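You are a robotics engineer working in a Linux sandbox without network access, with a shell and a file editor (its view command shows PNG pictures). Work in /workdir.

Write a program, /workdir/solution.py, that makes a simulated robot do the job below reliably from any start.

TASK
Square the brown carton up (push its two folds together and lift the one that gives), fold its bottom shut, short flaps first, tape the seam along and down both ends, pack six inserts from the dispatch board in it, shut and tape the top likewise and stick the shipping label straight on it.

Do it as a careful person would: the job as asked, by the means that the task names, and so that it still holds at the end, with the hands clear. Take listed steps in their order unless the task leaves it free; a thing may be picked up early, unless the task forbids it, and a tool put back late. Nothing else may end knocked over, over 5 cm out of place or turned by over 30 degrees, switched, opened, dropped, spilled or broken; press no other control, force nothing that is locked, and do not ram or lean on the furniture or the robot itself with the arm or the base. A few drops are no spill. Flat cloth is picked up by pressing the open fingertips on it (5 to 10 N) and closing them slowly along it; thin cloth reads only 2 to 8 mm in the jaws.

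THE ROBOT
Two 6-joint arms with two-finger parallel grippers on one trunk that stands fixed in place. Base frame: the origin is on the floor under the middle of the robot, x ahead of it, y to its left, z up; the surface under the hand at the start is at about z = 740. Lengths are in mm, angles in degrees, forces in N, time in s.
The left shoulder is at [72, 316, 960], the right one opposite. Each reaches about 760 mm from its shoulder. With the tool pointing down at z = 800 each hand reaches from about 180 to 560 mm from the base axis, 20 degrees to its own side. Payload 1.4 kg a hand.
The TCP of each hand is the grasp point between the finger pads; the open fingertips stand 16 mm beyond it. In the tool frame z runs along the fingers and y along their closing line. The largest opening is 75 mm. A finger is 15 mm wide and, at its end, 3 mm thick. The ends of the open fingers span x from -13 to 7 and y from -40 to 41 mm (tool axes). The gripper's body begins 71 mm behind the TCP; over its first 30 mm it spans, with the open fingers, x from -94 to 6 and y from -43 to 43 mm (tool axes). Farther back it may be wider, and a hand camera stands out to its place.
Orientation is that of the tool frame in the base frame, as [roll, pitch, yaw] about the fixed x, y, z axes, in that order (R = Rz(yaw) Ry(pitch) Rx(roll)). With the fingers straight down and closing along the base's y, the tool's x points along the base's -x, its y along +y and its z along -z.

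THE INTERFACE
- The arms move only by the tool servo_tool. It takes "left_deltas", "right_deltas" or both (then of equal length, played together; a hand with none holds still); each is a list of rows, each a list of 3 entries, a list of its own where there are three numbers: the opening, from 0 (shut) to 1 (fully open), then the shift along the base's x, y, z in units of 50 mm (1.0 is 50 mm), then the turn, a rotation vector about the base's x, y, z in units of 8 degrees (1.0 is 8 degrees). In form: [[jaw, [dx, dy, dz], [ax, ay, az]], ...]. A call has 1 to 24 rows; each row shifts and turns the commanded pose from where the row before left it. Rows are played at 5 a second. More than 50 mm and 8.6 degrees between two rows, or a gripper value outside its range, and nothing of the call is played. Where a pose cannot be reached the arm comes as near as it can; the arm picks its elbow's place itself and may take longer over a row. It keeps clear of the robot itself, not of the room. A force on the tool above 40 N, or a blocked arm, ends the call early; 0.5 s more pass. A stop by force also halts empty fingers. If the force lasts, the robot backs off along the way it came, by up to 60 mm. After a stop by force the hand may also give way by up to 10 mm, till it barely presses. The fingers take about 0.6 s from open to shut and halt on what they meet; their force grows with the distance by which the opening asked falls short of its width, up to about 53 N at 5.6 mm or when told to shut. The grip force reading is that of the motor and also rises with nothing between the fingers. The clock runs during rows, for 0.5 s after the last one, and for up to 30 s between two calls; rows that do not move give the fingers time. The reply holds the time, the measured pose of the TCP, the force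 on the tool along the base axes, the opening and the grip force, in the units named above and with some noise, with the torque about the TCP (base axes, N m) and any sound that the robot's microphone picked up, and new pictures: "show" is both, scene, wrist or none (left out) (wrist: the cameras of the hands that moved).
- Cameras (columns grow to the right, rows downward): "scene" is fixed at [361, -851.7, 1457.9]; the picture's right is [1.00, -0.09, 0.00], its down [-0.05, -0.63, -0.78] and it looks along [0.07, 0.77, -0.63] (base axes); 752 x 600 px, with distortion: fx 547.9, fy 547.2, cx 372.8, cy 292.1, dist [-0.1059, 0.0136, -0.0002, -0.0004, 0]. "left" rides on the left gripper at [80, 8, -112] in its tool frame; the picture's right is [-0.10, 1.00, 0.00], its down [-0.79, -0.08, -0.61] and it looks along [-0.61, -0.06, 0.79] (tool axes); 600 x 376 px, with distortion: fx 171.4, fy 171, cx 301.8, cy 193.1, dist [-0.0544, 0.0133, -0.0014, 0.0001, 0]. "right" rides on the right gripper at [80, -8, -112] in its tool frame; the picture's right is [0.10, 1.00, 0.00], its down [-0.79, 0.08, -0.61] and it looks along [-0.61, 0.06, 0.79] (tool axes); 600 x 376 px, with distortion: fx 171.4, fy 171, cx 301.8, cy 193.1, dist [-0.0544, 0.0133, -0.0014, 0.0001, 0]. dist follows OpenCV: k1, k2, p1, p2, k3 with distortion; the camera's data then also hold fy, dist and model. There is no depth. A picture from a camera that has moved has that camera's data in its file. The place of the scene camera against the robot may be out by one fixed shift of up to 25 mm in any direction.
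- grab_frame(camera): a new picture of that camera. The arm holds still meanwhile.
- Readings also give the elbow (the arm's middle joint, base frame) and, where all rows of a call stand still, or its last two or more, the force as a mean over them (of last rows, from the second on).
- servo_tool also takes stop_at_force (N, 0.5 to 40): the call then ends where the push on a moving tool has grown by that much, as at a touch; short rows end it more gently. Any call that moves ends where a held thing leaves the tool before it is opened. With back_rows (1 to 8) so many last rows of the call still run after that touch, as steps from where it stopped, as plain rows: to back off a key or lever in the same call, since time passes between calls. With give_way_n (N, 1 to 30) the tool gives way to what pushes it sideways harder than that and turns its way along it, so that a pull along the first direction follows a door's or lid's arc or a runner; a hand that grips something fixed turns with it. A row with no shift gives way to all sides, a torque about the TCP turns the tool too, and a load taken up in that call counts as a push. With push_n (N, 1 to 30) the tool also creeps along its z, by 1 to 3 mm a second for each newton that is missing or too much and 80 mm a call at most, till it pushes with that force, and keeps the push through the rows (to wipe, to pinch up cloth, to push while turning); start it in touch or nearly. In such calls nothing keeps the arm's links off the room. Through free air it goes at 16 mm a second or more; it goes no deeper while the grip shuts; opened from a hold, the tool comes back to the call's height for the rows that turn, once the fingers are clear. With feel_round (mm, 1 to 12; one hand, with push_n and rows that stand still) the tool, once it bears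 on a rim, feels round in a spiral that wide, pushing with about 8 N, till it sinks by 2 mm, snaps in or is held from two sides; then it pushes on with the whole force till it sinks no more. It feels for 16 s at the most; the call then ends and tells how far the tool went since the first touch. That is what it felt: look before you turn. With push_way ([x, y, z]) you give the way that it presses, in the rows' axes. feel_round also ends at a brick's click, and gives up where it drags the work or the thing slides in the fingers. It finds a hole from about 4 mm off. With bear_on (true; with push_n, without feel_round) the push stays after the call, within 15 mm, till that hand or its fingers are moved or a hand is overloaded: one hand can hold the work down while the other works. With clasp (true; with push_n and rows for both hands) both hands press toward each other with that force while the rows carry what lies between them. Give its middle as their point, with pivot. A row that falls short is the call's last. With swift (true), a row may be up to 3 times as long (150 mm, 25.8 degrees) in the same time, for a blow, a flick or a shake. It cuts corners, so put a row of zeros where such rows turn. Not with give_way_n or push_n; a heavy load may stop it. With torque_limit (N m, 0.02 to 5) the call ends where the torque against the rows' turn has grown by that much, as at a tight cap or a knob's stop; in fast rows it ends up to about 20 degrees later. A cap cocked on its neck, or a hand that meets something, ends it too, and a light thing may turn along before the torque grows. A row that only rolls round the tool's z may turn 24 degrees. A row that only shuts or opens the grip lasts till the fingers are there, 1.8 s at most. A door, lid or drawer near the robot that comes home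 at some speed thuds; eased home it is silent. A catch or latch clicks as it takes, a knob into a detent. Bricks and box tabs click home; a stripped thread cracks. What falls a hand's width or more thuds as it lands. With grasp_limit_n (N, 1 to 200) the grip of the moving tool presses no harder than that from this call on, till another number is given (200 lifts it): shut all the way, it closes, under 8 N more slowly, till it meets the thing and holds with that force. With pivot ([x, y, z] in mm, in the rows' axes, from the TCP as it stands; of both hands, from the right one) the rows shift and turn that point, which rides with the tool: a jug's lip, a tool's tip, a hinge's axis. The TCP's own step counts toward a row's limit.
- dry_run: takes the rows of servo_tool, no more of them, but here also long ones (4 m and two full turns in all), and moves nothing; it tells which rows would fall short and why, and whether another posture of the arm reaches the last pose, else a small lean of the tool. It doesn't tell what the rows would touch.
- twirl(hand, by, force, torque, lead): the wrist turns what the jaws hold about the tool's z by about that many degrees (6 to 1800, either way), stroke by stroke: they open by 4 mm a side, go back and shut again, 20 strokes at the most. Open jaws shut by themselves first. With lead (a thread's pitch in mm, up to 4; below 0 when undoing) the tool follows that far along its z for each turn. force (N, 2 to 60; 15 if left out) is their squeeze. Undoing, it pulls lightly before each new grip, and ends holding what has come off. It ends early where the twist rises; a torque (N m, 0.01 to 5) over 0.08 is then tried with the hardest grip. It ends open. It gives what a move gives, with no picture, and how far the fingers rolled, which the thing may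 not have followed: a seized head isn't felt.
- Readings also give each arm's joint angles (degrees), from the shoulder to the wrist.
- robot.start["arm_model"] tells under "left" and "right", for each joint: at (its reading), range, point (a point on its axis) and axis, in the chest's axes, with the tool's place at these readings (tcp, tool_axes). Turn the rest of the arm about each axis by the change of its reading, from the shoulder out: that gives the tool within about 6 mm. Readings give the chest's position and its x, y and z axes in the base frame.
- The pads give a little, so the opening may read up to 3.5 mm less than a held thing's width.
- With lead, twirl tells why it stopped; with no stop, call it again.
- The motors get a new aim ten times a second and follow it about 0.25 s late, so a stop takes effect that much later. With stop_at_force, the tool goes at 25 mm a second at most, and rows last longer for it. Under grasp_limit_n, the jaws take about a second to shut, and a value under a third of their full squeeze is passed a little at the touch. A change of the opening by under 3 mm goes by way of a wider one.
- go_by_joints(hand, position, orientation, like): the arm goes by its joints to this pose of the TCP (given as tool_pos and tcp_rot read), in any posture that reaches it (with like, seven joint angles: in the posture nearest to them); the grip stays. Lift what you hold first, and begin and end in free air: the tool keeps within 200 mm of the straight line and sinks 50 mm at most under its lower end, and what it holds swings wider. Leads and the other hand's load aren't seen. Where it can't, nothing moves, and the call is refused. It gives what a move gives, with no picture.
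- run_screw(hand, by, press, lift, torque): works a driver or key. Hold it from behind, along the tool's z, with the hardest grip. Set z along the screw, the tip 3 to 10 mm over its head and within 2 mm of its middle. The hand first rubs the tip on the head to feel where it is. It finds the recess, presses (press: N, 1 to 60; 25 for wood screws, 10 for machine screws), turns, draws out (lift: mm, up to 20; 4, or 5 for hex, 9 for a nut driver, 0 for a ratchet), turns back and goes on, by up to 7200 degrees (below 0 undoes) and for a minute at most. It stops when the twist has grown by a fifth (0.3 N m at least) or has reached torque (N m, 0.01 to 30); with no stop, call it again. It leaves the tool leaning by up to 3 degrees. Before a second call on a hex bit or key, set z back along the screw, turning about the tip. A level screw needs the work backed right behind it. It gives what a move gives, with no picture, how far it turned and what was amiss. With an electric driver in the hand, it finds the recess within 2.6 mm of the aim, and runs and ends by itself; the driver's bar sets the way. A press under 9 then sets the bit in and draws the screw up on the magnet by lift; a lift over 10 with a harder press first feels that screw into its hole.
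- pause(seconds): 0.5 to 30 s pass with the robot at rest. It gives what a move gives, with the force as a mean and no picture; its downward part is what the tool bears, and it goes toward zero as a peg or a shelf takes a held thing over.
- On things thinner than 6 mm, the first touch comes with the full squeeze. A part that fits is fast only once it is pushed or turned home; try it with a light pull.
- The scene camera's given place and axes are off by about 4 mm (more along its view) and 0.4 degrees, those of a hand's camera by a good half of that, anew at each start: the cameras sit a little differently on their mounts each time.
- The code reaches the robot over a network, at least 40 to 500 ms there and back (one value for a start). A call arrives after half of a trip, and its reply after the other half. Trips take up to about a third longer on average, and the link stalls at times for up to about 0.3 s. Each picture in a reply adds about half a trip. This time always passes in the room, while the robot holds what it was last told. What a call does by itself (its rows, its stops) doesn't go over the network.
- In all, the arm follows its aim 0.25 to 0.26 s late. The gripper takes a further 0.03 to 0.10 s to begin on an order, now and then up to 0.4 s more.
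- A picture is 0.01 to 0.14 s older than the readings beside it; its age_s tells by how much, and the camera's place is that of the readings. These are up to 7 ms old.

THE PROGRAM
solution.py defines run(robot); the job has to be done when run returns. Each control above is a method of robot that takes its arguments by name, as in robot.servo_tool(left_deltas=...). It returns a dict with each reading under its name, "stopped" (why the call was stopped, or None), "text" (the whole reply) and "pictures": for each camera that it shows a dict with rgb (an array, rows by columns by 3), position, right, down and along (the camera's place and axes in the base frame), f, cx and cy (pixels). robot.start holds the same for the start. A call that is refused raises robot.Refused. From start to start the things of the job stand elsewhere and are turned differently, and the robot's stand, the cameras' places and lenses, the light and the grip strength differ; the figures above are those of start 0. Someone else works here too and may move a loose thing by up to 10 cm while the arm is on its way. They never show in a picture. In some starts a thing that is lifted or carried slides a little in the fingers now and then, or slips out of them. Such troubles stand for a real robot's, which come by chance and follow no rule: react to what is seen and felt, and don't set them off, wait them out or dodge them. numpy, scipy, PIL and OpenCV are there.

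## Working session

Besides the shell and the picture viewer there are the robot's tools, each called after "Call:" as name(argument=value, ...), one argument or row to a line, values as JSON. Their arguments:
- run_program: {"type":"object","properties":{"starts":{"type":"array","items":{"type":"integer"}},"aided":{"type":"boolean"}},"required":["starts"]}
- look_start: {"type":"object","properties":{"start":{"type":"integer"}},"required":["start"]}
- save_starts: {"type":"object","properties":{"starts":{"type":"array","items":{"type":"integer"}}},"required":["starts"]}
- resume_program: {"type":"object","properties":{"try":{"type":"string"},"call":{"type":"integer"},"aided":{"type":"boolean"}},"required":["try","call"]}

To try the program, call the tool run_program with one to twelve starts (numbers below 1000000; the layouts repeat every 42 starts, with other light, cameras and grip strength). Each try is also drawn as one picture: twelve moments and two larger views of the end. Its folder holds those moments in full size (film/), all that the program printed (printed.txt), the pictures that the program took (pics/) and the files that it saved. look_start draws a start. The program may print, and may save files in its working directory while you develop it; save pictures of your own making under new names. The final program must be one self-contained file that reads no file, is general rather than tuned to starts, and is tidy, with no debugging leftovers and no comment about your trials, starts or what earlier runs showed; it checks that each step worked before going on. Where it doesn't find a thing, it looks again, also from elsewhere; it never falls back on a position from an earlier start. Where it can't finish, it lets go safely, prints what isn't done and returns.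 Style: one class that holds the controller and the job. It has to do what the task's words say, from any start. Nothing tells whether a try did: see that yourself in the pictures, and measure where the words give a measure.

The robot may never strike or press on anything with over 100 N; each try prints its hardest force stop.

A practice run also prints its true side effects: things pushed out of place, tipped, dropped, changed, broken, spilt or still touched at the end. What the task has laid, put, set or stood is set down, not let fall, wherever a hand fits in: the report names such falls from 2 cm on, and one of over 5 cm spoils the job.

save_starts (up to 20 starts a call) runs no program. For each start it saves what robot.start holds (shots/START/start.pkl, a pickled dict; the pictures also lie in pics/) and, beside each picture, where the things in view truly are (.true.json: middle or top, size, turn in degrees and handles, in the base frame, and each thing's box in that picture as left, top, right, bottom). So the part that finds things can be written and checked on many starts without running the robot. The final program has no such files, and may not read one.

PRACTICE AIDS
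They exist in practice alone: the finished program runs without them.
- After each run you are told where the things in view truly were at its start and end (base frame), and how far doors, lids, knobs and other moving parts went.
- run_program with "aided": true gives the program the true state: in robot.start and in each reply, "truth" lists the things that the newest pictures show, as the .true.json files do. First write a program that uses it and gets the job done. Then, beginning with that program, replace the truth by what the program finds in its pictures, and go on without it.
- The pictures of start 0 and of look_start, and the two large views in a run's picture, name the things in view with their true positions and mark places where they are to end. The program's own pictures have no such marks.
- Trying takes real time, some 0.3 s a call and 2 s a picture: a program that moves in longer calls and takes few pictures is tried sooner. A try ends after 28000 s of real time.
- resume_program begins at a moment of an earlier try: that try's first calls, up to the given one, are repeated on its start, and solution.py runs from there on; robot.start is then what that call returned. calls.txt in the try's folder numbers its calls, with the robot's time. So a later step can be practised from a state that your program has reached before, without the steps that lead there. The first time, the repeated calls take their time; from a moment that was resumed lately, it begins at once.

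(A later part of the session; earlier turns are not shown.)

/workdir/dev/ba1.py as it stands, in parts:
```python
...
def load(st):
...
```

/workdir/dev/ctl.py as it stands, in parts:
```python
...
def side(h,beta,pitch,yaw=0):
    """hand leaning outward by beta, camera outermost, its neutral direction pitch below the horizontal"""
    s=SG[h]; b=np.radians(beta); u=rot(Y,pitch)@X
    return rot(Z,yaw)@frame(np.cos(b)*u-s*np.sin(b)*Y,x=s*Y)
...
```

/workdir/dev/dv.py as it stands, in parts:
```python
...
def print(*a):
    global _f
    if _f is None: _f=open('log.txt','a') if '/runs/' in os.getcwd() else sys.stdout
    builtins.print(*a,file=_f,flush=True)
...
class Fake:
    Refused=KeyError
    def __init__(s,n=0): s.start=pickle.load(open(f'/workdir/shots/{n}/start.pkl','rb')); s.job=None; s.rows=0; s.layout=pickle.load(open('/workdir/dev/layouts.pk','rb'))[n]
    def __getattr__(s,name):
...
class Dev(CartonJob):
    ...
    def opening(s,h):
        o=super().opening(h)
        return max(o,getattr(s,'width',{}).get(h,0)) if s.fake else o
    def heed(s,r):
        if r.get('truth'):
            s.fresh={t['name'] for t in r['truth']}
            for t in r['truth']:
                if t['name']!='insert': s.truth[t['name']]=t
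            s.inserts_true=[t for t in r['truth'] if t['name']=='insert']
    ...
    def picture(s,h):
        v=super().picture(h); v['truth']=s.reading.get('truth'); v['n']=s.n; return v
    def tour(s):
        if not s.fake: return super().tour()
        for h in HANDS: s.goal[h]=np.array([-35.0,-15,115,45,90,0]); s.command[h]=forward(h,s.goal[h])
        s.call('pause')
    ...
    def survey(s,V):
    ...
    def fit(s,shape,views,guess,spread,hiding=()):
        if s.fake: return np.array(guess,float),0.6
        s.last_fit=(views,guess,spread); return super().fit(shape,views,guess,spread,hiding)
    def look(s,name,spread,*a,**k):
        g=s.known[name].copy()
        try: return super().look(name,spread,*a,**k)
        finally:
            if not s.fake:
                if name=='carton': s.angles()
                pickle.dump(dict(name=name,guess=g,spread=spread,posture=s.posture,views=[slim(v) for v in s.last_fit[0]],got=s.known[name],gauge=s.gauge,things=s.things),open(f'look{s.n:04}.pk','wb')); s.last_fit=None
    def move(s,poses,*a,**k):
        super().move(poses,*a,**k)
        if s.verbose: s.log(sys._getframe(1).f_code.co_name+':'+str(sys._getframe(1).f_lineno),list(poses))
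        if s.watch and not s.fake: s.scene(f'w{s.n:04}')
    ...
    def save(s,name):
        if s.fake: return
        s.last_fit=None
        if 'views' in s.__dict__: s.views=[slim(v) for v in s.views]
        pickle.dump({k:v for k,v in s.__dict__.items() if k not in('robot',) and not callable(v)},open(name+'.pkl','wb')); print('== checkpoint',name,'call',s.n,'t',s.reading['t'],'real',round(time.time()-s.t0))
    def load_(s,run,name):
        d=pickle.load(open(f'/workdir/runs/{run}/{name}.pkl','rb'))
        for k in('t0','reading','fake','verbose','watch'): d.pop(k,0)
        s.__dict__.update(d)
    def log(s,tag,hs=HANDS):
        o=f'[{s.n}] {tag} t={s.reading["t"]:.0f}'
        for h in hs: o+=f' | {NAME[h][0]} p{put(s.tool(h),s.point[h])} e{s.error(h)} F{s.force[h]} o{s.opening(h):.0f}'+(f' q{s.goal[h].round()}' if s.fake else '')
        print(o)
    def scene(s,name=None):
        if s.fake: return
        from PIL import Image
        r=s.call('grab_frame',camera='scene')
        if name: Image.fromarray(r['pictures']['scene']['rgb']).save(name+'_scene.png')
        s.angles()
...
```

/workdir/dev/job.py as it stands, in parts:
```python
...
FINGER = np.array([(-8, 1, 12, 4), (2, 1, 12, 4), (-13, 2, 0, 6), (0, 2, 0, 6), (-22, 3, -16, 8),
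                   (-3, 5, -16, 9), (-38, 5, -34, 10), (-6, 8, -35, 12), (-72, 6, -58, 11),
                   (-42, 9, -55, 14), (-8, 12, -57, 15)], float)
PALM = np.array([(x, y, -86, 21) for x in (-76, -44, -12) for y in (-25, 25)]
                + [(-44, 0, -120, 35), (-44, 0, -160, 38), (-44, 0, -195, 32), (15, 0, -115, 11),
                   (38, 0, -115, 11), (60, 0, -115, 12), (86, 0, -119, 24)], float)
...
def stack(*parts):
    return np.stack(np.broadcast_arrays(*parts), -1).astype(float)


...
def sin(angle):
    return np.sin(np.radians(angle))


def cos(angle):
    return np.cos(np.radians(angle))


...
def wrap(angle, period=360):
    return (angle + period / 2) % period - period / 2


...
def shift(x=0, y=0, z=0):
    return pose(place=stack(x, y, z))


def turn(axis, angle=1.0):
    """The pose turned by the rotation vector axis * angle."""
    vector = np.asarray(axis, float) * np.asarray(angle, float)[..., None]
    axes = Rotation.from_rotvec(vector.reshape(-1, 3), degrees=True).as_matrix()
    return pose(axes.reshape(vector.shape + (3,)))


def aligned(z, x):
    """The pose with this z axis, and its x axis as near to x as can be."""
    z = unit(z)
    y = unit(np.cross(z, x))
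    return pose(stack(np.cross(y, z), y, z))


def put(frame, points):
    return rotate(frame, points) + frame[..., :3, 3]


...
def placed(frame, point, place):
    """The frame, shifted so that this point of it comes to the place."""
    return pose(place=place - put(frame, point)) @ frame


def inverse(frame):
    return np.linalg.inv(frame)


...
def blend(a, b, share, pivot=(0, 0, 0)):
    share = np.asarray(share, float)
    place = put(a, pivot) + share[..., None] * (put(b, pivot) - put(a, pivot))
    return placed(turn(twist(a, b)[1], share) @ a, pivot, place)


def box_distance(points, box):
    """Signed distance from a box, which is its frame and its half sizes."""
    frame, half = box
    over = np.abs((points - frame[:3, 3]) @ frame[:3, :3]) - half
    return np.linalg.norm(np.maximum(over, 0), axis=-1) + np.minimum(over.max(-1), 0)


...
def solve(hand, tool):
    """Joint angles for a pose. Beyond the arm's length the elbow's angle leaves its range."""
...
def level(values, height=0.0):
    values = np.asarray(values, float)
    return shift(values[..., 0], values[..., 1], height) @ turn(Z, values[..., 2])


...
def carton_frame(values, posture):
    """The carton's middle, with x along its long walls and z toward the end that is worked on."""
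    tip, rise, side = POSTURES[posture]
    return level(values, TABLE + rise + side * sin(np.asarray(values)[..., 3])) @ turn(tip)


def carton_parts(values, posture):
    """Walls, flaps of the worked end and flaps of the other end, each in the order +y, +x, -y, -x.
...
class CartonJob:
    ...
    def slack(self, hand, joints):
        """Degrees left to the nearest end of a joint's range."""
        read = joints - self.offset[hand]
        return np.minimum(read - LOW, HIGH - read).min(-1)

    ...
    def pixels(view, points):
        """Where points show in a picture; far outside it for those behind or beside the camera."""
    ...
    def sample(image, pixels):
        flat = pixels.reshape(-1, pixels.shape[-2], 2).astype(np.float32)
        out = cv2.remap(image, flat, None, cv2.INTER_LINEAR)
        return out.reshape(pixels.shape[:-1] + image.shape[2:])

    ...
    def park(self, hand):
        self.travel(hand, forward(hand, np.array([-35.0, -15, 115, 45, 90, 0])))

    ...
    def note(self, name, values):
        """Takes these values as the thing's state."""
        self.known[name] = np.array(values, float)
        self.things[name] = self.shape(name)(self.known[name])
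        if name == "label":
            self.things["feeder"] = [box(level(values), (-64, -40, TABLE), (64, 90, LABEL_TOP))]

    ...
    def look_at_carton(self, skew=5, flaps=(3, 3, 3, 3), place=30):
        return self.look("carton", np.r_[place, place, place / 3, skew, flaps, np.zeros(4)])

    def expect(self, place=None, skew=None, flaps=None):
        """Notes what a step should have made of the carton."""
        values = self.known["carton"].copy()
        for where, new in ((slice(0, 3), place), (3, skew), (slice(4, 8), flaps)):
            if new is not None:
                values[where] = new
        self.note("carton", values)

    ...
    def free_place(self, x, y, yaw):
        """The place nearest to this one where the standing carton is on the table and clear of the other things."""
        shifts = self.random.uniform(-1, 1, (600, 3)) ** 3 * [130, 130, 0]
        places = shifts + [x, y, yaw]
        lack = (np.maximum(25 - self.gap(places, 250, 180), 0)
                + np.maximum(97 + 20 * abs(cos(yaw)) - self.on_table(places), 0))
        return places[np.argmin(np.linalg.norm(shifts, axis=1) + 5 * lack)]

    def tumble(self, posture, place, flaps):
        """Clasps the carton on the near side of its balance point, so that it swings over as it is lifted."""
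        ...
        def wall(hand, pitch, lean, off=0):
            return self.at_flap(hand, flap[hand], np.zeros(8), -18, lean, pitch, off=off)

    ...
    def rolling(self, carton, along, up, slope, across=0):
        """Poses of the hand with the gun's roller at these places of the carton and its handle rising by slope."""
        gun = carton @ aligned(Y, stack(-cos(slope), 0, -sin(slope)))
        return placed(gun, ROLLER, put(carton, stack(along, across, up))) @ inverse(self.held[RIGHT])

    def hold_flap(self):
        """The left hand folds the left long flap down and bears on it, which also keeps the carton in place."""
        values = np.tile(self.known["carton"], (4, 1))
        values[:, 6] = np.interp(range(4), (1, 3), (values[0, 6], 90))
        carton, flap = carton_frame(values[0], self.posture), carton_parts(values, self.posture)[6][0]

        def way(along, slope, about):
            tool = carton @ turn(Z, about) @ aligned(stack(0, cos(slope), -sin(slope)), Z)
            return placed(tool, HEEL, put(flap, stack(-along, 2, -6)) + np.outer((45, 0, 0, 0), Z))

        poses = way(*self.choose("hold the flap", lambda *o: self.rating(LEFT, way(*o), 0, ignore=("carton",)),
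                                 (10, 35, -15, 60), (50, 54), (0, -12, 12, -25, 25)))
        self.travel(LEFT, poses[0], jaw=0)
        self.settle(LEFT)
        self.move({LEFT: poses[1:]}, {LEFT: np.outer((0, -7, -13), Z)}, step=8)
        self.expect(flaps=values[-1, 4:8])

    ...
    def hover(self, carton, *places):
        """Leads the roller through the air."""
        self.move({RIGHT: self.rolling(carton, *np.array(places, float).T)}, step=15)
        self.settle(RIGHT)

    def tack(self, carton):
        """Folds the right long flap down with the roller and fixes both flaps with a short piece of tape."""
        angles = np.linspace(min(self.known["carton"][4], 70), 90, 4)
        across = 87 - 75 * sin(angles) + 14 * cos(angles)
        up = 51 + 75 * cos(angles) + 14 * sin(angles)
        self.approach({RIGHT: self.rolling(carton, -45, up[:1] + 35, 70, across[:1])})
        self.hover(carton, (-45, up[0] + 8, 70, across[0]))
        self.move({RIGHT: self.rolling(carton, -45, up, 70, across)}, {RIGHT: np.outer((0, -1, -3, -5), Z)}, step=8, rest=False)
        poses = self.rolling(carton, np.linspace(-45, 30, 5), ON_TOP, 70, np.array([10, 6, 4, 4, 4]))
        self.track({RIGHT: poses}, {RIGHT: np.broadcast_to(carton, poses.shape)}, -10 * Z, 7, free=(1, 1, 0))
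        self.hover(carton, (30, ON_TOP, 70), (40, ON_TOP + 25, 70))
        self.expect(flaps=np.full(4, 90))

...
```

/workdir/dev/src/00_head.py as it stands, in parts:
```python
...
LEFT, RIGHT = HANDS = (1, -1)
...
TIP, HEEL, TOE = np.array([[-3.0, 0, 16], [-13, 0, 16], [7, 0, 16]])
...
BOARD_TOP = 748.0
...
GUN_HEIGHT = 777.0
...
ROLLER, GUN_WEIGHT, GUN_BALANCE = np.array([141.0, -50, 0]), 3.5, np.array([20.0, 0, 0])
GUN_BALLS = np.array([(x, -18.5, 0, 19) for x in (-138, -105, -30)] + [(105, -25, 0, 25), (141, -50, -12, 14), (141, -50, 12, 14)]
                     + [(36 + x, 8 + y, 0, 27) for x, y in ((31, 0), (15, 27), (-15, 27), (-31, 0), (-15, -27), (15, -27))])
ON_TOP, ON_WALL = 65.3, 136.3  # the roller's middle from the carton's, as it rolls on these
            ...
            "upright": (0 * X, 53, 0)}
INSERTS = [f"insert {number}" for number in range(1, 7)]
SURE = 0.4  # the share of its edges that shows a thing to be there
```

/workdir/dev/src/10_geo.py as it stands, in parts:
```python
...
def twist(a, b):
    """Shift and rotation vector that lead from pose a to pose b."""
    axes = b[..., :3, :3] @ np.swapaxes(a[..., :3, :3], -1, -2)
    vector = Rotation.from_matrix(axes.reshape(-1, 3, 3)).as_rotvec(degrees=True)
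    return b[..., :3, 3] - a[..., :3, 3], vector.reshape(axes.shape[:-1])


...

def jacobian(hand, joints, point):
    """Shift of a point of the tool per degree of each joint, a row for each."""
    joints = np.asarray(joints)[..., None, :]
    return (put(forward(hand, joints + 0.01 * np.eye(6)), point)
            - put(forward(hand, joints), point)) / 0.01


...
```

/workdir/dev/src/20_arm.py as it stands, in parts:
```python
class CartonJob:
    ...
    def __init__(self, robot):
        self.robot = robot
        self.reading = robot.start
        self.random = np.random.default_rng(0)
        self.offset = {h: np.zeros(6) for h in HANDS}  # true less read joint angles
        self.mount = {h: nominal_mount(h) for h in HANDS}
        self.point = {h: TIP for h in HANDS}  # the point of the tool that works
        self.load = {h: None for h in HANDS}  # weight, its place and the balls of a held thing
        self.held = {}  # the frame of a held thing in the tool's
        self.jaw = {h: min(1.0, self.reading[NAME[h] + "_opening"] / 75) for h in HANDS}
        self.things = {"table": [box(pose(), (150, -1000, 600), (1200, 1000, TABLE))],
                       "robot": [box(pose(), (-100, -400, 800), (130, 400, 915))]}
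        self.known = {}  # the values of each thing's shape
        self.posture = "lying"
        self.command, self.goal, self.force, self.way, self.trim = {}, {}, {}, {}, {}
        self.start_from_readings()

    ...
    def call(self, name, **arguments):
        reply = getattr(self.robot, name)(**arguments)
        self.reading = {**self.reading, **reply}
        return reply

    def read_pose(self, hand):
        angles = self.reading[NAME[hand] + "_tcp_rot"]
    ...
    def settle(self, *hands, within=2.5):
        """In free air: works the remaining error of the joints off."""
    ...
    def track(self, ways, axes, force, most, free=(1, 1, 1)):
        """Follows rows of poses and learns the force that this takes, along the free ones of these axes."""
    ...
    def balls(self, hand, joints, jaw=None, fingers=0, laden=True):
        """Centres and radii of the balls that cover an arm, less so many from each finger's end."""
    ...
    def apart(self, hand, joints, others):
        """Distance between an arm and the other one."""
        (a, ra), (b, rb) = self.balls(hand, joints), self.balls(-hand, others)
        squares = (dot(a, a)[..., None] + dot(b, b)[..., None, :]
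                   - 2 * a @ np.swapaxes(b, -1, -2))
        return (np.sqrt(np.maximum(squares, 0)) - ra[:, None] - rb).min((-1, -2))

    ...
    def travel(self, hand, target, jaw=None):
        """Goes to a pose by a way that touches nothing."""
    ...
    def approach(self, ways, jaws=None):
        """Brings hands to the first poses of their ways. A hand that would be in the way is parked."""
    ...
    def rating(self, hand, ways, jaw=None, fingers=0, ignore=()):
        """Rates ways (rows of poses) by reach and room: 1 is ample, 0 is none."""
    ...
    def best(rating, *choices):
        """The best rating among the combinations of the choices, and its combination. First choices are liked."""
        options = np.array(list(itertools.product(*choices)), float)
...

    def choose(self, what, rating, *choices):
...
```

```bash
cd /workdir; cat > dev/src/58_pick.py <<'E'

    # ---------------------------------------------------------------- picking up and putting down

    def pick(self, hand, name, height, grasp, jaw, widths, retreat=(0, 0, 70)):
        """Takes a thing by a grasp in its own frame, after a last look from close by. Tells whether it has it."""
        before = self.known[name]
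        above = level(before, height) @ shift(*retreat) @ grasp
        self.approach({hand: np.array([above, level(before, height) @ grasp])}, {hand: jaw})
        values = self.look(name, (15, 15, 6), (hand,), [self.picture(hand)])
        if np.linalg.norm(values[:2] - before[:2]) > 12 or not self.jaw[hand]:
            return False
        tool = level(values, height) @ grasp
        self.move({hand: [blend(above, tool, 0.5), tool]}, step=12)
        self.settle(hand, within=2)
        self.grip(hand, 0)
        if widths[0] < self.opening(hand) < widths[1]:
            del self.things[name]
            return True
        self.grip(hand, jaw)
        self.move({hand: above})
        return False

    def carry(self, hand, frame, weight, centre, balls, point):
        """Notes what the hand holds: its frame in the tool's, and its weight, balls and working point."""
        self.held[hand], self.point[hand] = frame, put(frame, point)
        self.load[hand] = weight, put(frame, centre), np.column_stack([put(frame, balls[:, :3]), balls[:, 3]])

    def release(self, hand, jaw):
        """Lets the held thing sink onto what is under it, and opens the hand."""
        self.load[hand], self.point[hand] = None, TIP
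        self.move({hand: self.wanted(hand)})
        self.grip(hand, jaw)

    @staticmethod
    def gun_grasp(tilt, about):
        return shift(-58, -18.5, -1) @ turn(Y, 180 - tilt) @ turn(Z, about)

    def take_gun(self, about, *places):
        """Grips the gun's handle so that it can be laid at these places: with about 180 the camera faces its roll."""
        for _ in range(4):
            frames = level(np.array([self.known["gun"], *places]), GUN_HEIGHT)
            grasp = self.gun_grasp(*self.choose("take the tape gun", lambda *o: self.rating(
                RIGHT, frames @ self.gun_grasp(*o), 0.7, 2, ("gun", "table", "taping board")),
                (10, 3, 17) if about else (20, 10, 30, 0), (about,)))
            if self.pick(RIGHT, "gun", GUN_HEIGHT, grasp, 0.7, (16, 26)):
                self.carry(RIGHT, inverse(grasp), GUN_WEIGHT, GUN_BALANCE, GUN_BALLS, ROLLER)
                if about:
                    self.check_gun((12, 8, 0))
                return self.move({RIGHT: [self.wanted(RIGHT), shift(z=100) @ self.wanted(RIGHT)]}, step=15)
        raise RuntimeError("the tape gun cannot be taken")

    def check_gun(self, spread=(14, 2, 20)):
        """Sees how far the gun has slid along the tool's x and z, and turned about its y."""
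        view = self.picture(RIGHT)
        grip = view["pose"] @ inverse(self.mount[RIGHT])

        def slid(values):
            return shift(values[..., 0], 0, values[..., 1]) @ turn(Y, values[..., 2]) @ self.held[RIGHT]

        def rings(values):
            return [(grip @ slid(values) @ shift(36, 8, 24), np.array([radius, radius, 0.1])) for radius in (55, 38)]

        values, found = self.fit(rings, [view], np.zeros(3), spread)
        print("   in hand", values, round(found, 2), put(slid(values), ROLLER) - self.point[RIGHT])  # DEBUG
        if found > 0.3:
            self.carry(RIGHT, slid(values), GUN_WEIGHT, GUN_BALANCE, GUN_BALLS, ROLLER)

    def lay_gun(self, place):
        tool = level(place, GUN_HEIGHT) @ inverse(self.held[RIGHT])
        self.approach({RIGHT: np.array([shift(z=75) @ tool, tool])})
        if self.point[RIGHT][0] > 0:
            self.check_gun()
            tool = level(place, GUN_HEIGHT) @ inverse(self.held[RIGHT])
        self.move({RIGHT: [shift(z=25) @ tool, shift(z=7) @ tool]}, step=8)
        self.release(RIGHT, 0.7)
        self.move({RIGHT: shift(z=75) @ tool})
        self.note("gun", place)

    def gun_rest(self):
        """Where the gun lies across its board, so that the hand can take it from either side."""
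        board = self.known["taping board"]
        return np.r_[put(level(board), (-8, -68, 0))[:2], board[2]]

    def shift_gun(self, place):
        """Lays the gun at this place, unless it is there."""
        for _ in range(4):
            if (abs(wrap(self.known["gun"] - place)) < (20, 20, 12)).all():
                return
            self.take_gun(0, place)
            self.lay_gun(place)
            self.look("gun", (25, 25, 10), (RIGHT,))
        raise RuntimeError("the tape gun does not come to its place")
E
cat > dev/src/60_tape.py <<'E'

    # ---------------------------------------------------------------- taping

    def rolling(self, carton, along, up, slope, across=0):
        """Poses of the hand with the gun's roller at these places of the carton and its handle rising by slope."""
        gun = carton @ aligned(Y, stack(-cos(slope), 0, -sin(slope)))
        return placed(gun, ROLLER, put(carton, stack(along, across, up))) @ inverse(self.held[RIGHT])

    def hold_flap(self):
        """The left hand folds the left long flap down and bears on it, which also keeps the carton in place."""
        for _ in range(3):
            values = np.tile(self.known["carton"], (4, 1))
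            values[:, 6] = np.interp(range(4), (1, 3), (min(values[0, 6], 90), 90))
            carton, flap = carton_frame(values[0], self.posture), carton_parts(values, self.posture)[6][0]
            gun = solve(RIGHT, self.rolling(carton, np.linspace(-110, 110, 9), ON_TOP, np.linspace(76, 46, 9)))

            def way(along, slope, about):
                tool = carton @ turn(Z, about) @ aligned(stack(0, cos(slope), -sin(slope)), Z)
                return placed(tool, HEEL, put(flap, stack(-along, 2, -7)) + np.outer((45, 0, 0, 0), Z))

            poses = way(*self.choose("hold the flap", lambda *o: np.minimum(
                self.rating(LEFT, way(*o), 0, ignore=("carton",)),
                self.apart(RIGHT, gun, solve(LEFT, way(*o))[:, 3:]).min(-1) / 15),
                (10, 35, -15, 60), (46, 42, 50, 38), (0, -12, 12, -25, 25)))
            self.approach({LEFT: poses})
            self.look("carton", (12, 12, 4, 3, 12, 3, 12, 3, 0, 0, 0, 0), (LEFT,), [self.picture(LEFT)])
            if np.linalg.norm(self.known["carton"][:2] - values[0, :2]) < 8 and np.allclose(self.wanted(LEFT), poses[0], atol=1):
                self.move({LEFT: poses[1:]}, {LEFT: np.outer((0, -7, -13), Z)}, step=8)
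                return self.expect(flaps=np.maximum(self.known["carton"][4:8], (0, 88, 90, 88)))
        raise RuntimeError("the carton is not where the hand would hold it")

    def roll(self, carton, press, *places):
        """Rolls the roller along these places, pressing with this force in the carton's axes. Counts the tape's rips."""
        poses, rips = self.rolling(carton, *places), self.rips
        self.move({RIGHT: poses[0]}, step=8, rest=False)
        self.track({RIGHT: poses}, {RIGHT: np.broadcast_to(carton, poses.shape)}, press, 7, free=press == 0)
        self.move({RIGHT: poses[-1]}, rest=False)
        return self.rips - rips

    def hover(self, carton, *places):
        """Leads the roller through the air."""
        self.move({RIGHT: self.rolling(carton, *np.array(places, float).T)}, step=15)
        self.settle(RIGHT, within=3.5)
        self.check_gun()

    def tack(self, carton, harder):
        """Folds the right long flap down with the roller and fixes both flaps with a short piece of tape."""
        angles = np.linspace(min(self.known["carton"][4], 70), 90, 4)
        across, up = 85 - 77 * sin(angles) + 14 * cos(angles), 51 + 77 * cos(angles) + 14 * sin(angles)
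        self.travel(RIGHT, self.rolling(carton, -55, up[0] + 25, 66, across[0] + 10))
        self.hover(carton, (-50, up[0] + 8, 70, across[0]))
        self.move({RIGHT: self.rolling(carton, -50, up, 70, across)}, {RIGHT: np.outer((0, -1, -3, -5), Z)},
                  step=8, rest=False)
        self.roll(carton, -(10 + harder) * Z, np.linspace(-50, 30, 5), ON_TOP, 70, np.array([6, 3, 2, 2, 2]))
        self.hover(carton, (40, ON_TOP + 25, 70), (-100, ON_TOP + 25, 75), (-160, ON_TOP + 10, 85))

    def strip(self, carton, harder, wanted):
        """Lays the wanted parts of a strip up the far wall, along the seam and down the near wall."""
        rips = np.zeros(3)
        self.travel(RIGHT, self.rolling(carton, -160, ON_TOP + 10, 85))
        if wanted[0]:
            self.hover(carton, (-155, 10, 92), (-ON_WALL - 10, 10, 92))
            rips[0] = self.roll(carton, (6 + harder) * X, -ON_WALL, np.array([10, 10, 21, 32]), 92)
        self.hover(carton, (-ON_WALL - 10, 55, 90), (-130, ON_TOP + 12, 82), (-110, ON_TOP + 8, 76))
        if wanted[1]:
            along = np.r_[-110, np.linspace(-110, 110, 9)]
            rips[1] = self.roll(carton, -(9 + harder) * Z, along, ON_TOP, 61 - along * 15 / 110)
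        self.hover(carton, (115, ON_TOP + 10, 45), (ON_WALL + 10, ON_TOP, 42), (ON_WALL + 10, 34, 40))
        if wanted[2]:
            rips[2] = self.roll(carton, -(6 + harder) * X, ON_WALL, np.array([34, 34, 22, 10]), 40)
        self.hover(carton, (ON_WALL + 15, 20, 42), (ON_WALL + 30, 110, 50))
        return rips

    def taped(self, carton):
        """For places along the seam, whether the holding hand's camera sees the orange tape there."""
        view = self.picture(LEFT)
        points = put(carton, stack(np.arange(-108, 109, 8)[:, None], (-8, 8, 45, 55), 53))
        colours = np.log(self.sample(cv2.blur(view["rgb"], (3, 3)), self.pixels(view, points)) + 8.0)
        warmth = colours[..., 0] - colours[..., 2]
        print("   warmth", (10 * (warmth[:, :2].max(1) - np.median(warmth[:, 2:]))).round().astype(int))  # DEBUG
        return warmth[:, :2].max(1) > np.median(warmth[:, 2:]) + 0.17

    def tape(self):
        """Tacks the long flaps down and tapes the seam and both ends, going over what is missing again."""
        self.shift_gun(self.gun_rest())
        self.take_gun(180)
        self.hold_flap()
        rips = np.zeros(3)
        for attempt, aside in enumerate((0, 0, -9, 9, 0)):
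            self.look("carton", (8, 8, 3, 2, 25, 0, 0, 0, 0, 0, 0, 0), (), [self.picture(LEFT)])
            carton = carton_frame(self.known["carton"], self.posture)
            if self.taped(carton).sum() < 4:
                self.tack(carton @ shift(0, aside), min(attempt, 2))
                if self.taped(carton).sum() < 4:
                    continue
            self.expect(flaps=np.full(4, 90))
            wanted = [rips[0] < 2, not self.taped(carton).all(), rips[2] < 2]
            rips += self.strip(carton @ shift(0, aside), min(attempt, 2), wanted)
            print("   rips", rips)  # DEBUG
            if min(rips[::2]) >= 2 - (attempt > 1) and self.taped(carton).all():
                break
        else:
            raise RuntimeError("the tape does not stick all along the seam")
        self.move({LEFT: [self.wanted(LEFT), shift(z=50) @ self.wanted(LEFT)]})
        self.park(LEFT)
        self.lay_gun(self.gun_rest())
E
cat > dev/src/70_pack.py <<'E'

    # ---------------------------------------------------------------- turning over and packing

    def turn_over(self):
        """Two quarter turns bring the carton from its open flaps onto its taped bottom."""
        self.look_at_carton()
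        self.tumble("on end", self.free_place(430, -20, 180), np.r_[np.zeros(4), np.full(4, 90)])
        self.look_at_carton(flaps=np.full(4, 8))
        self.tumble("upright", self.free_place(420, -10, 180), self.known["carton"][4:])
        self.look_at_carton(flaps=np.full(4, 8))

    def pack_one(self, along, across, waiting):
        """Moves the handiest of the waiting inserts to this place on the carton's floor. Tells which, if any."""
        carton = carton_frame(self.known["carton"], self.posture)
        inward = -np.sign(along) * np.array([12, 12, 12, 12, 0])
        down = carton @ shift(along + inward, across, -46 + np.array([205, 130, 60, 6, 3]))

        def grasp(end, tilt, offset):
            return turn(Z, 90 + end) @ shift(offset, 0, 26) @ turn(Y, 180 + tilt)

        def placing(end, side, tilt, offset):
            return down @ turn(Z, side - end - 90) @ grasp(end, tilt, offset)

        def taking(name, end, side, tilt, offset):
            return shift(z=np.array([70, 0])) @ level(self.known[name], BOARD_TOP) @ grasp(end, tilt, offset)

        choices = (0, 180), (0, 180), (0, -8, 8, -16, 16, -23, 23, -30, 30), (0, -12, 12, -22, 22)
        found = {name: self.best(lambda *o: np.minimum(
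            self.rating(LEFT, placing(*o), 0.85, 2, ("table",)),
            self.rating(LEFT, taking(name, *o), 0.9, 2, (name, "table", "dispatch board"))), *choices) for name in waiting}
        name = max(waiting, key=lambda name: found[name][0])
        rating, (end, side, tilt, offset) = found[name]
        print("   choose pack", along, across, name, found[name][1], round(rating, 2))  # DEBUG
        if rating < -0.15:
            raise RuntimeError("there is no reach or room to pack an insert")
        if not self.pick(LEFT, name, BOARD_TOP, grasp(end, tilt, offset), 0.92, (42, 52)):
            return None
        self.carry(LEFT, inverse(grasp(end, tilt, offset)), INSERT_WEIGHT, 17 * Z, INSERT_BALLS, np.zeros(3))
        self.move({LEFT: shift(z=70) @ self.wanted(LEFT)}, step=18)
        self.approach({LEFT: placing(end, side, tilt, offset)})
        self.look("carton", (12, 12, 4, 2, 6, 6, 6, 6, 0, 0, 0, 0), (), [self.picture(LEFT)])
        poses = carton_frame(self.known["carton"], self.posture) @ inverse(carton) @ placing(end, side, tilt, offset)
        self.move({LEFT: poses[:3]}, step=16)
        self.settle(LEFT, within=2)
        self.move({LEFT: poses[3:]}, step=8)
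        self.release(LEFT, 0.85)
        self.move({LEFT: poses[::-1]}, step=20)
        return name

    def pack(self):
        waiting = list(INSERTS)
        for along, across in itertools.product((77, -77, 0), (33, -33)):
            for _ in range(4):
                name = self.pack_one(along, across, waiting)
                if name:
                    waiting.remove(name)
                    break
E
python3 - <<'E'
p='/workdir/dev/src/20_arm.py'; s=open(p).read()
s=s.replace("""        self.reading = {**self.reading, **reply}
""","""        self.reading = {**self.reading, **reply}
        self.rips += "rip" in reply["text"].partition("heard:")[2].partition("\\n")[0]
""").replace("""        self.posture = "lying"
""","""        self.posture = "lying"
        self.rips = 0  # how often tape was heard to come off the roll
""")
open(p,'w').write(s)
p='/workdir/dev/src/00_head.py'; s=open(p).read()
s=s.replace('''INSERTS = [''','''INSERT_WEIGHT, INSERT_BALLS = 0.5, np.array([(x, y, 17, 21) for x in (-8, 8) for y in (-20, 20)])
INSERTS = [''')
open(p,'w').write(s)
p='/workdir/dev/dv.py'; s=open(p).read()
s=s.replace("    def heed(s,r):","""    def taped(s,C):
        r=super().taped(C) if not s.fake else np.full(28,s.fake_tape>0)
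        return r
    def roll(s,*a):
        r=super().roll(*a)
        if s.fake: s.fake_tape=1; return 3
        return r
    def tape(s): s.fake_tape=0; super().tape()
    def heed(s,r):""",1)
open(p,'w').write(s)
E
cat > solution.py <<'E'
import sys; sys.path.insert(0,'/workdir/dev')
from dv import *
@guarded
def run(c):
    if c.fake: c.tour(); c.survey(0); c.posture='on flaps'; c.note('carton',np.r_[452,-40,156,90,50,90,50,90,0,0,0,0])
    else: c.load_('041_start21','creased')
    c.tape(); c.scene('a'); c.save('bottom'); c.turn_over(); c.save('upright'); c.pack()
E
bash dev/fake 21 | grep -v look
```

```text
   choose take the tape gun [20.  0.] 1.05
   choose take the tape gun [ 10. 180.] 1.03
   in hand [0. 0. 0.] 0.6 [0. 0. 0.]
   choose hold the flap [60. 38. 12.] 0.71
   in hand [0. 0. 0.] 0.6 [0. 0. 0.]
   in hand [0. 0. 0.] 0.6 [0. 0. 0.]
   in hand [0. 0. 0.] 0.6 [0. 0. 0.]
   in hand [0. 0. 0.] 0.6 [0. 0. 0.]
   in hand [0. 0. 0.] 0.6 [0. 0. 0.]
   in hand [0. 0. 0.] 0.6 [0. 0. 0.]
   rips [3. 0. 3.]
   in hand [0. 0. 0.] 0.6 [0. 0. 0.]
   choose turn the carton over [ 55.  42.  60. -30.] 1.03
   choose turn the carton over [ 55.  54.  45. -90.] 1.02
   choose turn the carton over [55. 42. 60.  0.] 1.02
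   choose turn the carton over [55. 42. 60.  0.] 1.0
   choose pack 77 33 insert 1 [180.   0.  30.   0.] -0.23
Traceback (most recent call last):
  File "/workdir/dev/dv.py", line 145, in run
    try: f(c)
         ~^^^
  File "/workdir/solution.py", line 7, in run
    c.tape(); c.scene('a'); c.save('bottom'); c.turn_over(); c.save('upright'); c.pack()
                                                                                ~~~~~~^^
  File "/workdir/dev/job.py", line 1456, in pack
    name = self.pack_one(along, across, waiting)
  File "/workdir/dev/job.py", line 1437, in pack_one
    raise RuntimeError("there is no reach or room to pack an insert")
RuntimeError: there is no reach or room to pack an insert

[95] died t=138 | l p[ 374.6  121.2 1007.9] e[0. 0. 0.] F[0. 0. 0.] o0 q[ 19.  -0. 101.  57.  56. -71.] | r p[ 395.5 -148.7 1000.9] e[0. 0. 0.] F[0. 0. 0.] o21 q[ 13.  10.  89.  67.  55. -68.]
```

```bash
cd /workdir; cat > /tmp/t.py <<'E'
import sys,io; sys.path.insert(0,'/workdir/dev')
import dv; from dv import *
P=builtins.print
c=Dev(Fake(21)); c.tour(); c.survey(0); c.posture='upright'
for k in INSERTS: del c.things[k]
c.note('carton',np.r_[420,-10,150,90,0,0,0,0,90,90,90,90]); C=carton_frame(c.known['carton'],'upright')
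for along in (77,-77,0):
  for across in (33,):
    for off in (0,12,22,-12,-22):
        o=''
        for tilt in (-36,-30,-23,-16,-8,0,8,16,23,30,36):
            T=C@shift(along,across,-43)@shift(off,0,26)@turn(Y,180+tilt)@turn(Z,180)
            q=solve(LEFT,T); cen,rad=c.balls(LEFT,q,0.85,2); d=np.array([box_distance(cen,p)-rad for p in c.things['carton']]); i,j=np.unravel_index(d.argmin(),d.shape)
            o+=f' {d.min():3.0f}({i},{j:2})'
        P(along,across,f'{off:3}',o)
P(np.vstack([FINGER[2:],FINGER[2:],PALM])[:,:3].round().astype(int).tolist())
E
python3 /tmp/t.py
```

```text
77 33   0   -4(5,30) -12(5,30) -15(5,30) -21(5,30) -12(5,29)  -7(0,17)  -7(0,17) -12(5,27) -12(5,25) -27(5,25) -27(5,24)
77 33  12  -10(5,30) -18(5,30) -25(5,30)  -9(5,30)  -7(0,17)  -8(5,28) -11(5,27)  -7(0,17) -21(5,25) -26(5,24) -35(5,24)
77 33  22  -15(5,30) -21(5,30) -16(5,30) -11(5,29) -11(5,28)  -7(0,17)  -7(0,17) -13(5,25) -24(5,25) -36(5,24) -25(5,24)
77 33 -12   -4(7,39) -10(7,39) -12(7,39) -19(5,30) -14(5,30) -11(5,29)  -9(5,28)  -7(0,17) -11(5,27) -21(5,25) -33(5,25)
77 33 -22   -1(4,17)  -7(7,39) -15(7,39) -15(7,39) -24(5,30)  -7(5,30)  -7(0,17) -12(5,28)  -7(0,17) -12(5,25) -29(5,25)
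-77 33   0   22(5,33)  25(5,33)  24(4,10)  17(4,12)   7(4,14)  -2(4,17) -18(7,19) -19(7,18) -14(7,18)  -7(0,17)  -7(0,17)
-77 33  12   22(5,33)  24(4,10)  19(4,12)  13(4,12)   4(4,17)  -9(7, 6) -20(7,19) -15(7,18)  -7(0,17)  -7(0,17)  -7(0,17)
-77 33  22   22(5,33)  21(4,12)  14(4,12)   8(4,14)  -1(4,17)  -8(7,19) -15(7,19)  -7(0,17)  -7(0,17)  -7(0,17)  -7(0,17)
-77 33 -12   21(5,33)  24(5,33)  28(5,33)  23(4,10)  12(4,12)   3(4,17)  -4(4,17) -12(7,18) -19(7,19) -13(7,18)  -7(0,17)
-77 33 -22   21(5,33)  24(5,33)  28(5,33)  32(5,33)  17(4,10)   6(4,14) -10(7, 4) -13(7, 7) -10(3,13) -23(7,18) -12(7, 6)
0 33   0    6(4,17)   3(4,17)  -1(4,17)  -3(4,17)  -6(4,17) -20(7,39)  -7(0,17) -19(5,30) -22(5,30) -14(1,30)  -8(1,30)
0 33  12    4(4,17)   1(4,17)  -2(4,17)  -4(4,17) -19(7,39) -11(7,39) -18(5,30) -20(5,30) -10(5,30) -13(5,29)  -8(1,29)
0 33  22    3(4,17)  -0(4,17)  -3(4,17)  -5(4,17) -27(7,39) -12(5,30) -24(5,30) -10(5,30) -14(5,29)  -7(0,17) -11(5,28)
0 33 -12   12(4,14)   5(4,17)   1(4,17)  -2(4,17)  -5(4,17) -17(7,39)  -7(0,17)  -7(5,30) -17(5,30) -26(1,30) -20(1,30)
0 33 -22   13(4,14)  10(4,14)   2(4,17)  -1(4,17)  -4(4,17)  -6(4,17)  -7(7,39)  -7(0,17)  -7(5,30) -16(1,30) -21(1,30)
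[[-13, 2, 0], [0, 2, 0], [-22, 3, -16], [-3, 5, -16], [-38, 5, -34], [-6, 8, -35], [-72, 6, -58], [-42, 9, -55], [-8, 12, -57], [-13, 2, 0], [0, 2, 0], [-22, 3, -16], [-3, 5, -16], [-38, 5, -34], [-6, 8, -35], [-72, 6, -58], [-42, 9, -55], [-8, 12, -57], [-76, -25, -86], [-76, 25, -86], [-44, -25, -86], [-44, 25, -86], [-12, -25, -86], [-12, 25, -86], [-44, 0, -120], [-44, 0, -160], [-44, 0, -195], [15, 0, -115], [38, 0, -115], [60, 0, -115], [86, 0, -119]]
```

```bash
cd /workdir; cat > /tmp/t.py <<'E'
import sys,io; sys.path.insert(0,'/workdir/dev')
import dv; from dv import *
P=builtins.print
c=Dev(Fake(21)); c.tour(); c.survey(0); c.posture='upright'
for k in INSERTS+['dispatch board']: del c.things[k]
for place in ((420,60,180),(420,0,180),(420,60,150),(420,0,150),(450,40,140),(420,40,120),(420,40,90),(380,40,90),(450,40,90)):
  c.note('carton',np.r_[place,90,0,0,0,0,90,90,90,90]); C=carton_frame(c.known['carton'],'upright'); o=''
  for along in (77,-77,0):
    for across in (30,-30):
        def way(side,tilt,off,roll):
            return C@shift(along-np.sign(along)*np.array([12,12,0]),across,np.array([60,0,-43]))@turn(X,roll*np.sign(across))@turn(Z,side)@shift(off,0,26)@turn(Y,180+tilt)
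        r,op=c.best(lambda *o:c.rating(LEFT,way(*o),0.76,2,('table',)),(0,180),(0,-8,8,-16,16,-23,23,-30,30,-37,37),(0,-12,12,-22,22),(0,8))
        o+=f' {r:4.1f}'+str(op.astype(int).tolist()).replace(' ','').ljust(16)
  P(place,o)
import pickle
L=pickle.load(open('dev/layouts.pk','rb'))
P([ (n,int(L[n]['table'][0]),int(L[n]['leaflet'][0]),*np.round(L[n]['dispatch board']).astype(int).tolist()) for n in range(42)])
E
python3 /tmp/t.py
```

```text
(420, 60, 180)  -0.1[180,8,-12,8]    -0.1[180,8,-12,0]     0.6[180,-30,-12,8]   0.6[180,-30,-12,8]   0.3[180,-8,12,8]     0.0[180,-8,12,0]   
(420, 0, 180)  -0.2[0,23,12,0]      -0.2[180,8,-12,0]     0.6[180,-30,-12,8]   0.6[180,-30,-12,8]   0.4[180,-8,12,8]     0.0[180,-8,12,0]   
(420, 60, 150)  -0.1[180,8,-12,0]    -0.1[180,8,-12,0]     0.6[180,-30,-12,8]   0.6[180,-30,-12,8]   0.2[180,-16,22,8]    0.2[180,-16,22,8]  
(420, 0, 150)  -0.2[180,8,-12,0]    -0.2[180,8,-12,0]     0.6[180,-30,-12,8]   0.6[180,-30,-12,8]   0.2[180,-16,22,8]    0.0[180,-16,22,0]  
(450, 40, 140)  -0.2[180,8,-12,0]    -0.2[180,8,-12,0]     0.6[180,-30,-12,8]   0.6[180,-30,-12,8]   0.2[180,-16,22,8]    0.2[180,-16,22,8]  
(420, 40, 120)  -0.1[180,8,-12,0]    -0.2[180,16,0,0]      0.6[180,-30,-12,8]   0.6[180,-30,-12,8]  -0.0[180,-8,12,0]     0.2[180,-16,22,8]  
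(420, 40, 90)  -0.2[0,-16,12,0]     -0.2[0,-23,12,0]      0.4[180,-37,0,8]     0.6[180,-30,-12,8]   0.0[180,-8,12,0]     0.2[180,-8,12,8]   
(380, 40, 90)  -0.3[0,-8,0,0]       -0.2[0,-16,0,0]       0.5[180,-37,0,8]     0.6[180,-30,-12,8]   0.0[180,-8,12,0]     0.3[180,-8,12,8]   
(450, 40, 90)  -0.1[180,8,-12,0]    -0.4[0,-23,-12,0]     0.3[180,-37,0,8]     0.5[180,-30,-12,8]  -0.0[0,8,12,0]        0.2[180,-16,22,8]  
[(0, 235, 658, 431, 342, 135), (1, 285, 754, 537, 280, 258), (2, 185, 671, 461, 247, 203), (3, 235, 680, 418, 390, -57), (4, 335, 756, 552, 396, 42), (5, 235, 715, 488, 464, 30), (6, 235, 735, 529, 270, 83), (7, 235, 730, 472, 361, -7), (8, 235, 692, 472, 367, 254), (9, 235, 656, 422, 321, 82), (10, 235, 663, 554, 416, 80), (11, 285, 766, 431, 360, 194), (12, 185, 616, 396, 297, 29), (13, 285, 705, 504, 382, 94), (14, 235, 706, 502, 396, -37), (15, 185, 679, 379, 464, -29), (16, 185, 681, 414, 338, -64), (17, 285, 763, 510, 307, 147), (18, 235, 724, 418, 268, -22), (19, 235, 650, 510, 239, 257), (20, 185, 671, 463, 328, 109), (21, 185, 685, 432, 304, 92), (22, 235, 691, 410, 423, 268), (23, 285, 700, 536, 310, 214), (24, 235, 696, 412, 259, 195), (25, 235, 735, 488, 363, -51), (26, 285, 723, 476, 374, 243), (27, 235, 704, 486, 257, 77), (28, 185, 631, 439, 320, 64), (29, 235, 650, 423, 417, 197), (30, 285, 737, 525, 320, 83), (31, 185, 673, 424, 282, 260), (32, 285, 746, 529, 275, 81), (33, 235, 700, 486, 314, 223), (34, 335, 750, 493, 400, 26), (35, 335, 772, 548, 379, 182), (36, 235, 650, 434, 367, 193), (37, 185, 663, 424, 301, -24), (38, 158, 631, 389, 201, 265), (39, 285, 785, 475, 307, 77), (40, 235, 659, 476, 211, 256), (41, 335, 766, 542, 338, 222)]
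```

```bash
cd /workdir; sed -i 's/for place in ((420,60,180).*/for place in ((420,40,45),(420,40,60),(420,40,75),(420,-10,60),(450,0,55),(380,60,60),(380,-20,55),(450,-60,50),(420,-60,50)):/; /^import pickle/,$d' /tmp/t.py; python3 /tmp/t.py
```

```text
(420, 40, 45)   0.0[0,-37,0,0]      -0.2[0,0,22,0]        0.0[0,30,0,0]       -0.5[0,-8,0,8]        0.0[0,0,0,0]        -0.3[0,30,-12,0]    
(420, 40, 60)   0.0[0,-37,0,0]      -0.3[0,37,12,0]       0.0[0,30,0,0]       -0.2[0,-37,-12,8]     0.0[0,0,0,0]        -0.3[0,-37,-12,0]   
(420, 40, 75)  -0.0[0,-37,0,0]      -0.2[0,-37,0,0]      -0.0[0,30,0,0]        0.1[180,-23,-22,8]  -0.0[0,0,0,0]         0.0[180,-16,22,8]  
(420, -10, 60)  -0.0[0,-37,0,0]      -0.3[0,-30,0,0]       0.0[0,30,0,0]       -0.1[180,-23,-12,8]   0.0[0,0,0,0]        -0.2[0,-8,-22,0]    
(450, 0, 55)   0.0[0,-37,0,0]      -0.4[0,-16,-22,8]     0.0[0,30,0,0]       -0.3[0,-23,-22,8]     0.0[0,0,0,0]        -0.5[0,-8,0,8]      
(380, 60, 60)   0.0[0,-37,0,0]      -0.4[0,-16,-22,8]     0.0[0,30,0,0]       -0.2[0,-37,0,0]       0.0[0,0,0,0]        -0.3[180,-16,22,8]  
(380, -20, 55)   0.0[0,-37,0,0]      -0.3[180,37,12,0]     0.0[0,30,0,0]       -0.3[0,-16,0,0]       0.0[0,0,0,0]        -0.3[0,-30,0,0]     
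(450, -60, 50)  -0.0[0,-37,0,0]      -0.7[0,-23,0,8]       0.0[0,30,0,0]       -0.7[0,16,0,8]       -0.0[0,0,0,0]        -0.7[0,0,0,8]       
(420, -60, 50)  -0.0[0,-37,0,0]      -0.4[0,-16,-22,8]     0.0[0,30,0,0]       -0.3[180,-16,-22,8]   0.0[0,0,0,0]        -0.5[0,-8,0,8]      
```

```bash
cd /workdir; python3 - <<'E'
p='/workdir/dev/src/10_geo.py'; s=open(p).read()
s=s.replace('''def jacobian(''','''def eased(hand, tool, pivot=TIP):
    """The pose, leant outward about a point of the tool as far as the wrist's range calls for."""
    for _ in range(6):
        joints = solve(hand, tool)
        axis = stack(-hand * sin(joints[..., 0]), -cos(joints[..., 0]), 0)
        lean = 0.6 * np.maximum(np.maximum(joints[..., 3] - 76, 2 * (38 - joints[..., 2])).clip(None, 20), 0)
        tool = placed(turn(axis, lean) @ tool, pivot, put(tool, pivot))
    return tool


def jacobian(''')
open(p,'w').write(s)
E
bash dev/build; cat > /tmp/t.py <<'E'
import sys,io; sys.path.insert(0,'/workdir/dev')
import dv; from dv import *
P=builtins.print
c=Dev(Fake(21)); c.tour(); c.survey(0); c.posture='upright'
for k in INSERTS+['dispatch board']: del c.things[k]
for d in (350,400,450,500):
    T=shift(60+d*.8,300-d*.6,np.array([1020,960,900,850,800,775]))@turn(Z,-37)@turn(Y,180); E=eased(LEFT,T); P(d,np.linalg.norm(twist(T,E)[1],axis=1),solve(LEFT,E)[:,3],solve(LEFT,E)[:,2])
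H=np.array([200,160,125,95,65,35,3.])
for place in ((340,90,143),(380,60,143),(420,30,143),(450,10,143),(340,60,180),(380,60,180),(420,60,180),(420,0,180),(380,60,110),(380,60,90)):
  c.note('carton',np.r_[place,90,0,0,0,0,90,90,90,90]); C=carton_frame(c.known['carton'],'upright'); o=''
  for along in (-77,0):
    for across in (29,-29):
        def way(side,tilt,off,roll,back):
            return eased(LEFT,C@shift(along-np.sign(along)*12*(H>20)-back*np.maximum(H-40,0)/100,across*np.where(H>50,.6,1),H-46)@turn(X,roll*np.sign(across))@turn(Z,side)@shift(off,0,26)@turn(Y,180+tilt))
        r,op=c.best(lambda *o:c.rating(LEFT,way(*o),0.76,2,('table',)),(180,),(0,-8,8,-16,-23,-30,-37),(0,-12,12,-22,22),(0,6),(0,15,30))
        o+=f' {r:4.1f}'+str(op[1:].astype(int).tolist()).replace(' ','').ljust(16)
  P(place,o)
E
python3 /tmp/t.py
```

```text
350 [11.7  1.2  0.   0.   0.   0. ] [76.  76.  64.5 54.4 45.  40.5] [76.  76.6 86.7 93.6 98.2 99.6]
400 [15.  6.  0.  0.  0.  0.] [75.8 75.4 71.8 61.8 52.8 48.7] [64.1 65.1 67.4 75.3 80.4 81.9]
450 [24. 12.  6.  0.  0.  0.] [66.1 73.9 71.3 73.4 64.  59.9] [62.6 53.7 55.1 49.3 56.5 58.6]
500 [31.8 24.  12.  12.  12.  12. ] [57.7 58.9 72.9 60.7 51.3 47.2] [59.2 58.2 38.5 51.6 58.7 60.8]
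(340, 90, 143)   0.5[-37,0,6,0]       0.5[-37,0,6,0]       0.1[-16,22,0,0]      0.1[-16,22,0,0]    
(380, 60, 143)   0.5[-37,0,6,0]       0.5[-37,0,6,0]       0.1[-16,22,0,0]      0.1[-16,22,0,0]    
(420, 30, 143)   0.5[-37,0,6,0]       0.5[-37,0,6,0]       0.0[-16,22,0,0]      0.0[-16,22,0,0]    
(450, 10, 143)   0.5[-37,0,6,0]       0.5[-37,0,6,0]       0.1[0,22,0,0]        0.1[0,22,0,0]      
(340, 60, 180)   0.5[-37,0,6,0]       0.5[-37,0,6,0]       0.3[-8,12,6,0]       0.1[-8,12,0,0]     
(380, 60, 180)   0.5[-37,0,6,0]       0.5[-37,0,6,0]       0.3[-8,12,6,0]       0.0[-8,12,0,0]     
(420, 60, 180)   0.5[-37,0,6,0]       0.5[-37,0,6,0]       0.3[-8,12,6,0]       0.1[-8,12,0,0]     
(420, 0, 180)   0.5[-37,0,6,0]       0.5[-37,0,6,0]       0.4[0,22,0,0]        0.1[-8,12,0,0]     
(380, 60, 110)   0.5[-37,0,6,0]       0.5[-37,0,6,0]       0.0[-8,12,0,0]       0.3[-8,12,6,0]     
(380, 60, 90)   0.5[-37,0,6,0]       0.4[-30,-12,6,0]     0.3[-8,12,6,0]       0.2[-16,22,6,0]    
```

```bash
cd /workdir; cat > /tmp/t.py <<'E'
import sys,io; sys.path.insert(0,'/workdir/dev')
import dv; from dv import *
P=builtins.print
c=Dev(Fake(21)); c.tour(); c.survey(0); c.posture='upright'
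for k in INSERTS+['dispatch board']: del c.things[k]
H=np.array([200,160,125,95,65,35,3.])
for place in ((340,90,143),(380,60,143),(420,30,143),(450,10,143),(340,60,180),(380,60,180),(420,60,180),(380,60,110),(380,60,90)):
  c.note('carton',np.r_[place,90,0,0,0,0,90,90,90,90]); C=carton_frame(c.known['carton'],'upright'); o=''
  for along in (77,):
    for across in (29,-29):
        def way(side,tilt,off,roll,back,lean):
            up=np.interp(H,(3,35,125,200),(0,.15,1,1.3))
            return eased(LEFT,C@shift(along-back*up,across*np.where(H>50,.6,1),H-46)@turn(X,roll*np.sign(across))@turn(Y,lean*up)@turn(Z,side)@shift(off,0,26)@turn(Y,180+tilt))
        r,op=c.best(lambda *o:c.rating(LEFT,way(*o),0.62,2,('table',)),(180,),(8,16,23,30,37),(22,12,0),(0,6),(15,30,45,60),(0,10,20,30))
        q=solve(LEFT,way(*op)); cen,rad=c.balls(LEFT,q,0.62,2); d=np.array([box_distance(cen,p)-rad for p in c.things['carton']]); i,k,j=np.unravel_index(d.argmin(),d.shape)
        o+=f' {r:4.1f}'+str(op[1:].astype(int).tolist()).replace(' ','').ljust(20)+f'part {i} row {k} ball {j} slack {c.slack(LEFT,q).min():.0f}'
  P(place,o)
E
python3 /tmp/t.py
```

```text
(340, 90, 143)  -0.6[8,0,0,15,0]        part 5 row 6 ball 29 slack 11 -0.6[8,0,0,15,0]        part 5 row 6 ball 29 slack 11
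(380, 60, 143)  -0.6[8,0,0,15,0]        part 5 row 6 ball 29 slack 11 -0.6[8,0,0,15,0]        part 5 row 6 ball 29 slack 11
(420, 30, 143)  -0.6[8,0,0,15,0]        part 5 row 6 ball 29 slack 11 -0.6[8,0,0,15,0]        part 5 row 6 ball 29 slack 11
(450, 10, 143)  -0.4[16,12,0,15,10]     part 5 row 6 ball 29 slack 12 -0.5[16,12,0,15,0]      part 5 row 5 ball 29 slack 12
(340, 60, 180)  -0.4[16,22,6,15,0]      part 5 row 6 ball 30 slack 11 -0.4[16,22,0,15,0]      part 5 row 6 ball 30 slack 11
(380, 60, 180)  -0.4[16,22,6,15,0]      part 5 row 6 ball 30 slack 11 -0.4[16,22,0,15,0]      part 5 row 6 ball 30 slack 11
(420, 60, 180)  -0.4[30,12,0,15,0]      part 7 row 6 ball 39 slack 11 -0.4[16,22,0,15,0]      part 7 row 6 ball 39 slack 11
(380, 60, 110)  -0.5[16,22,0,15,0]      part 7 row 6 ball 39 slack 11 -0.4[16,22,6,15,0]      part 5 row 6 ball 30 slack 11
(380, 60, 90)  -0.2[23,12,0,15,10]     part 7 row 6 ball 39 slack 11 -0.8[16,22,6,15,0]      part 6 row 6 ball 39 slack 11
```

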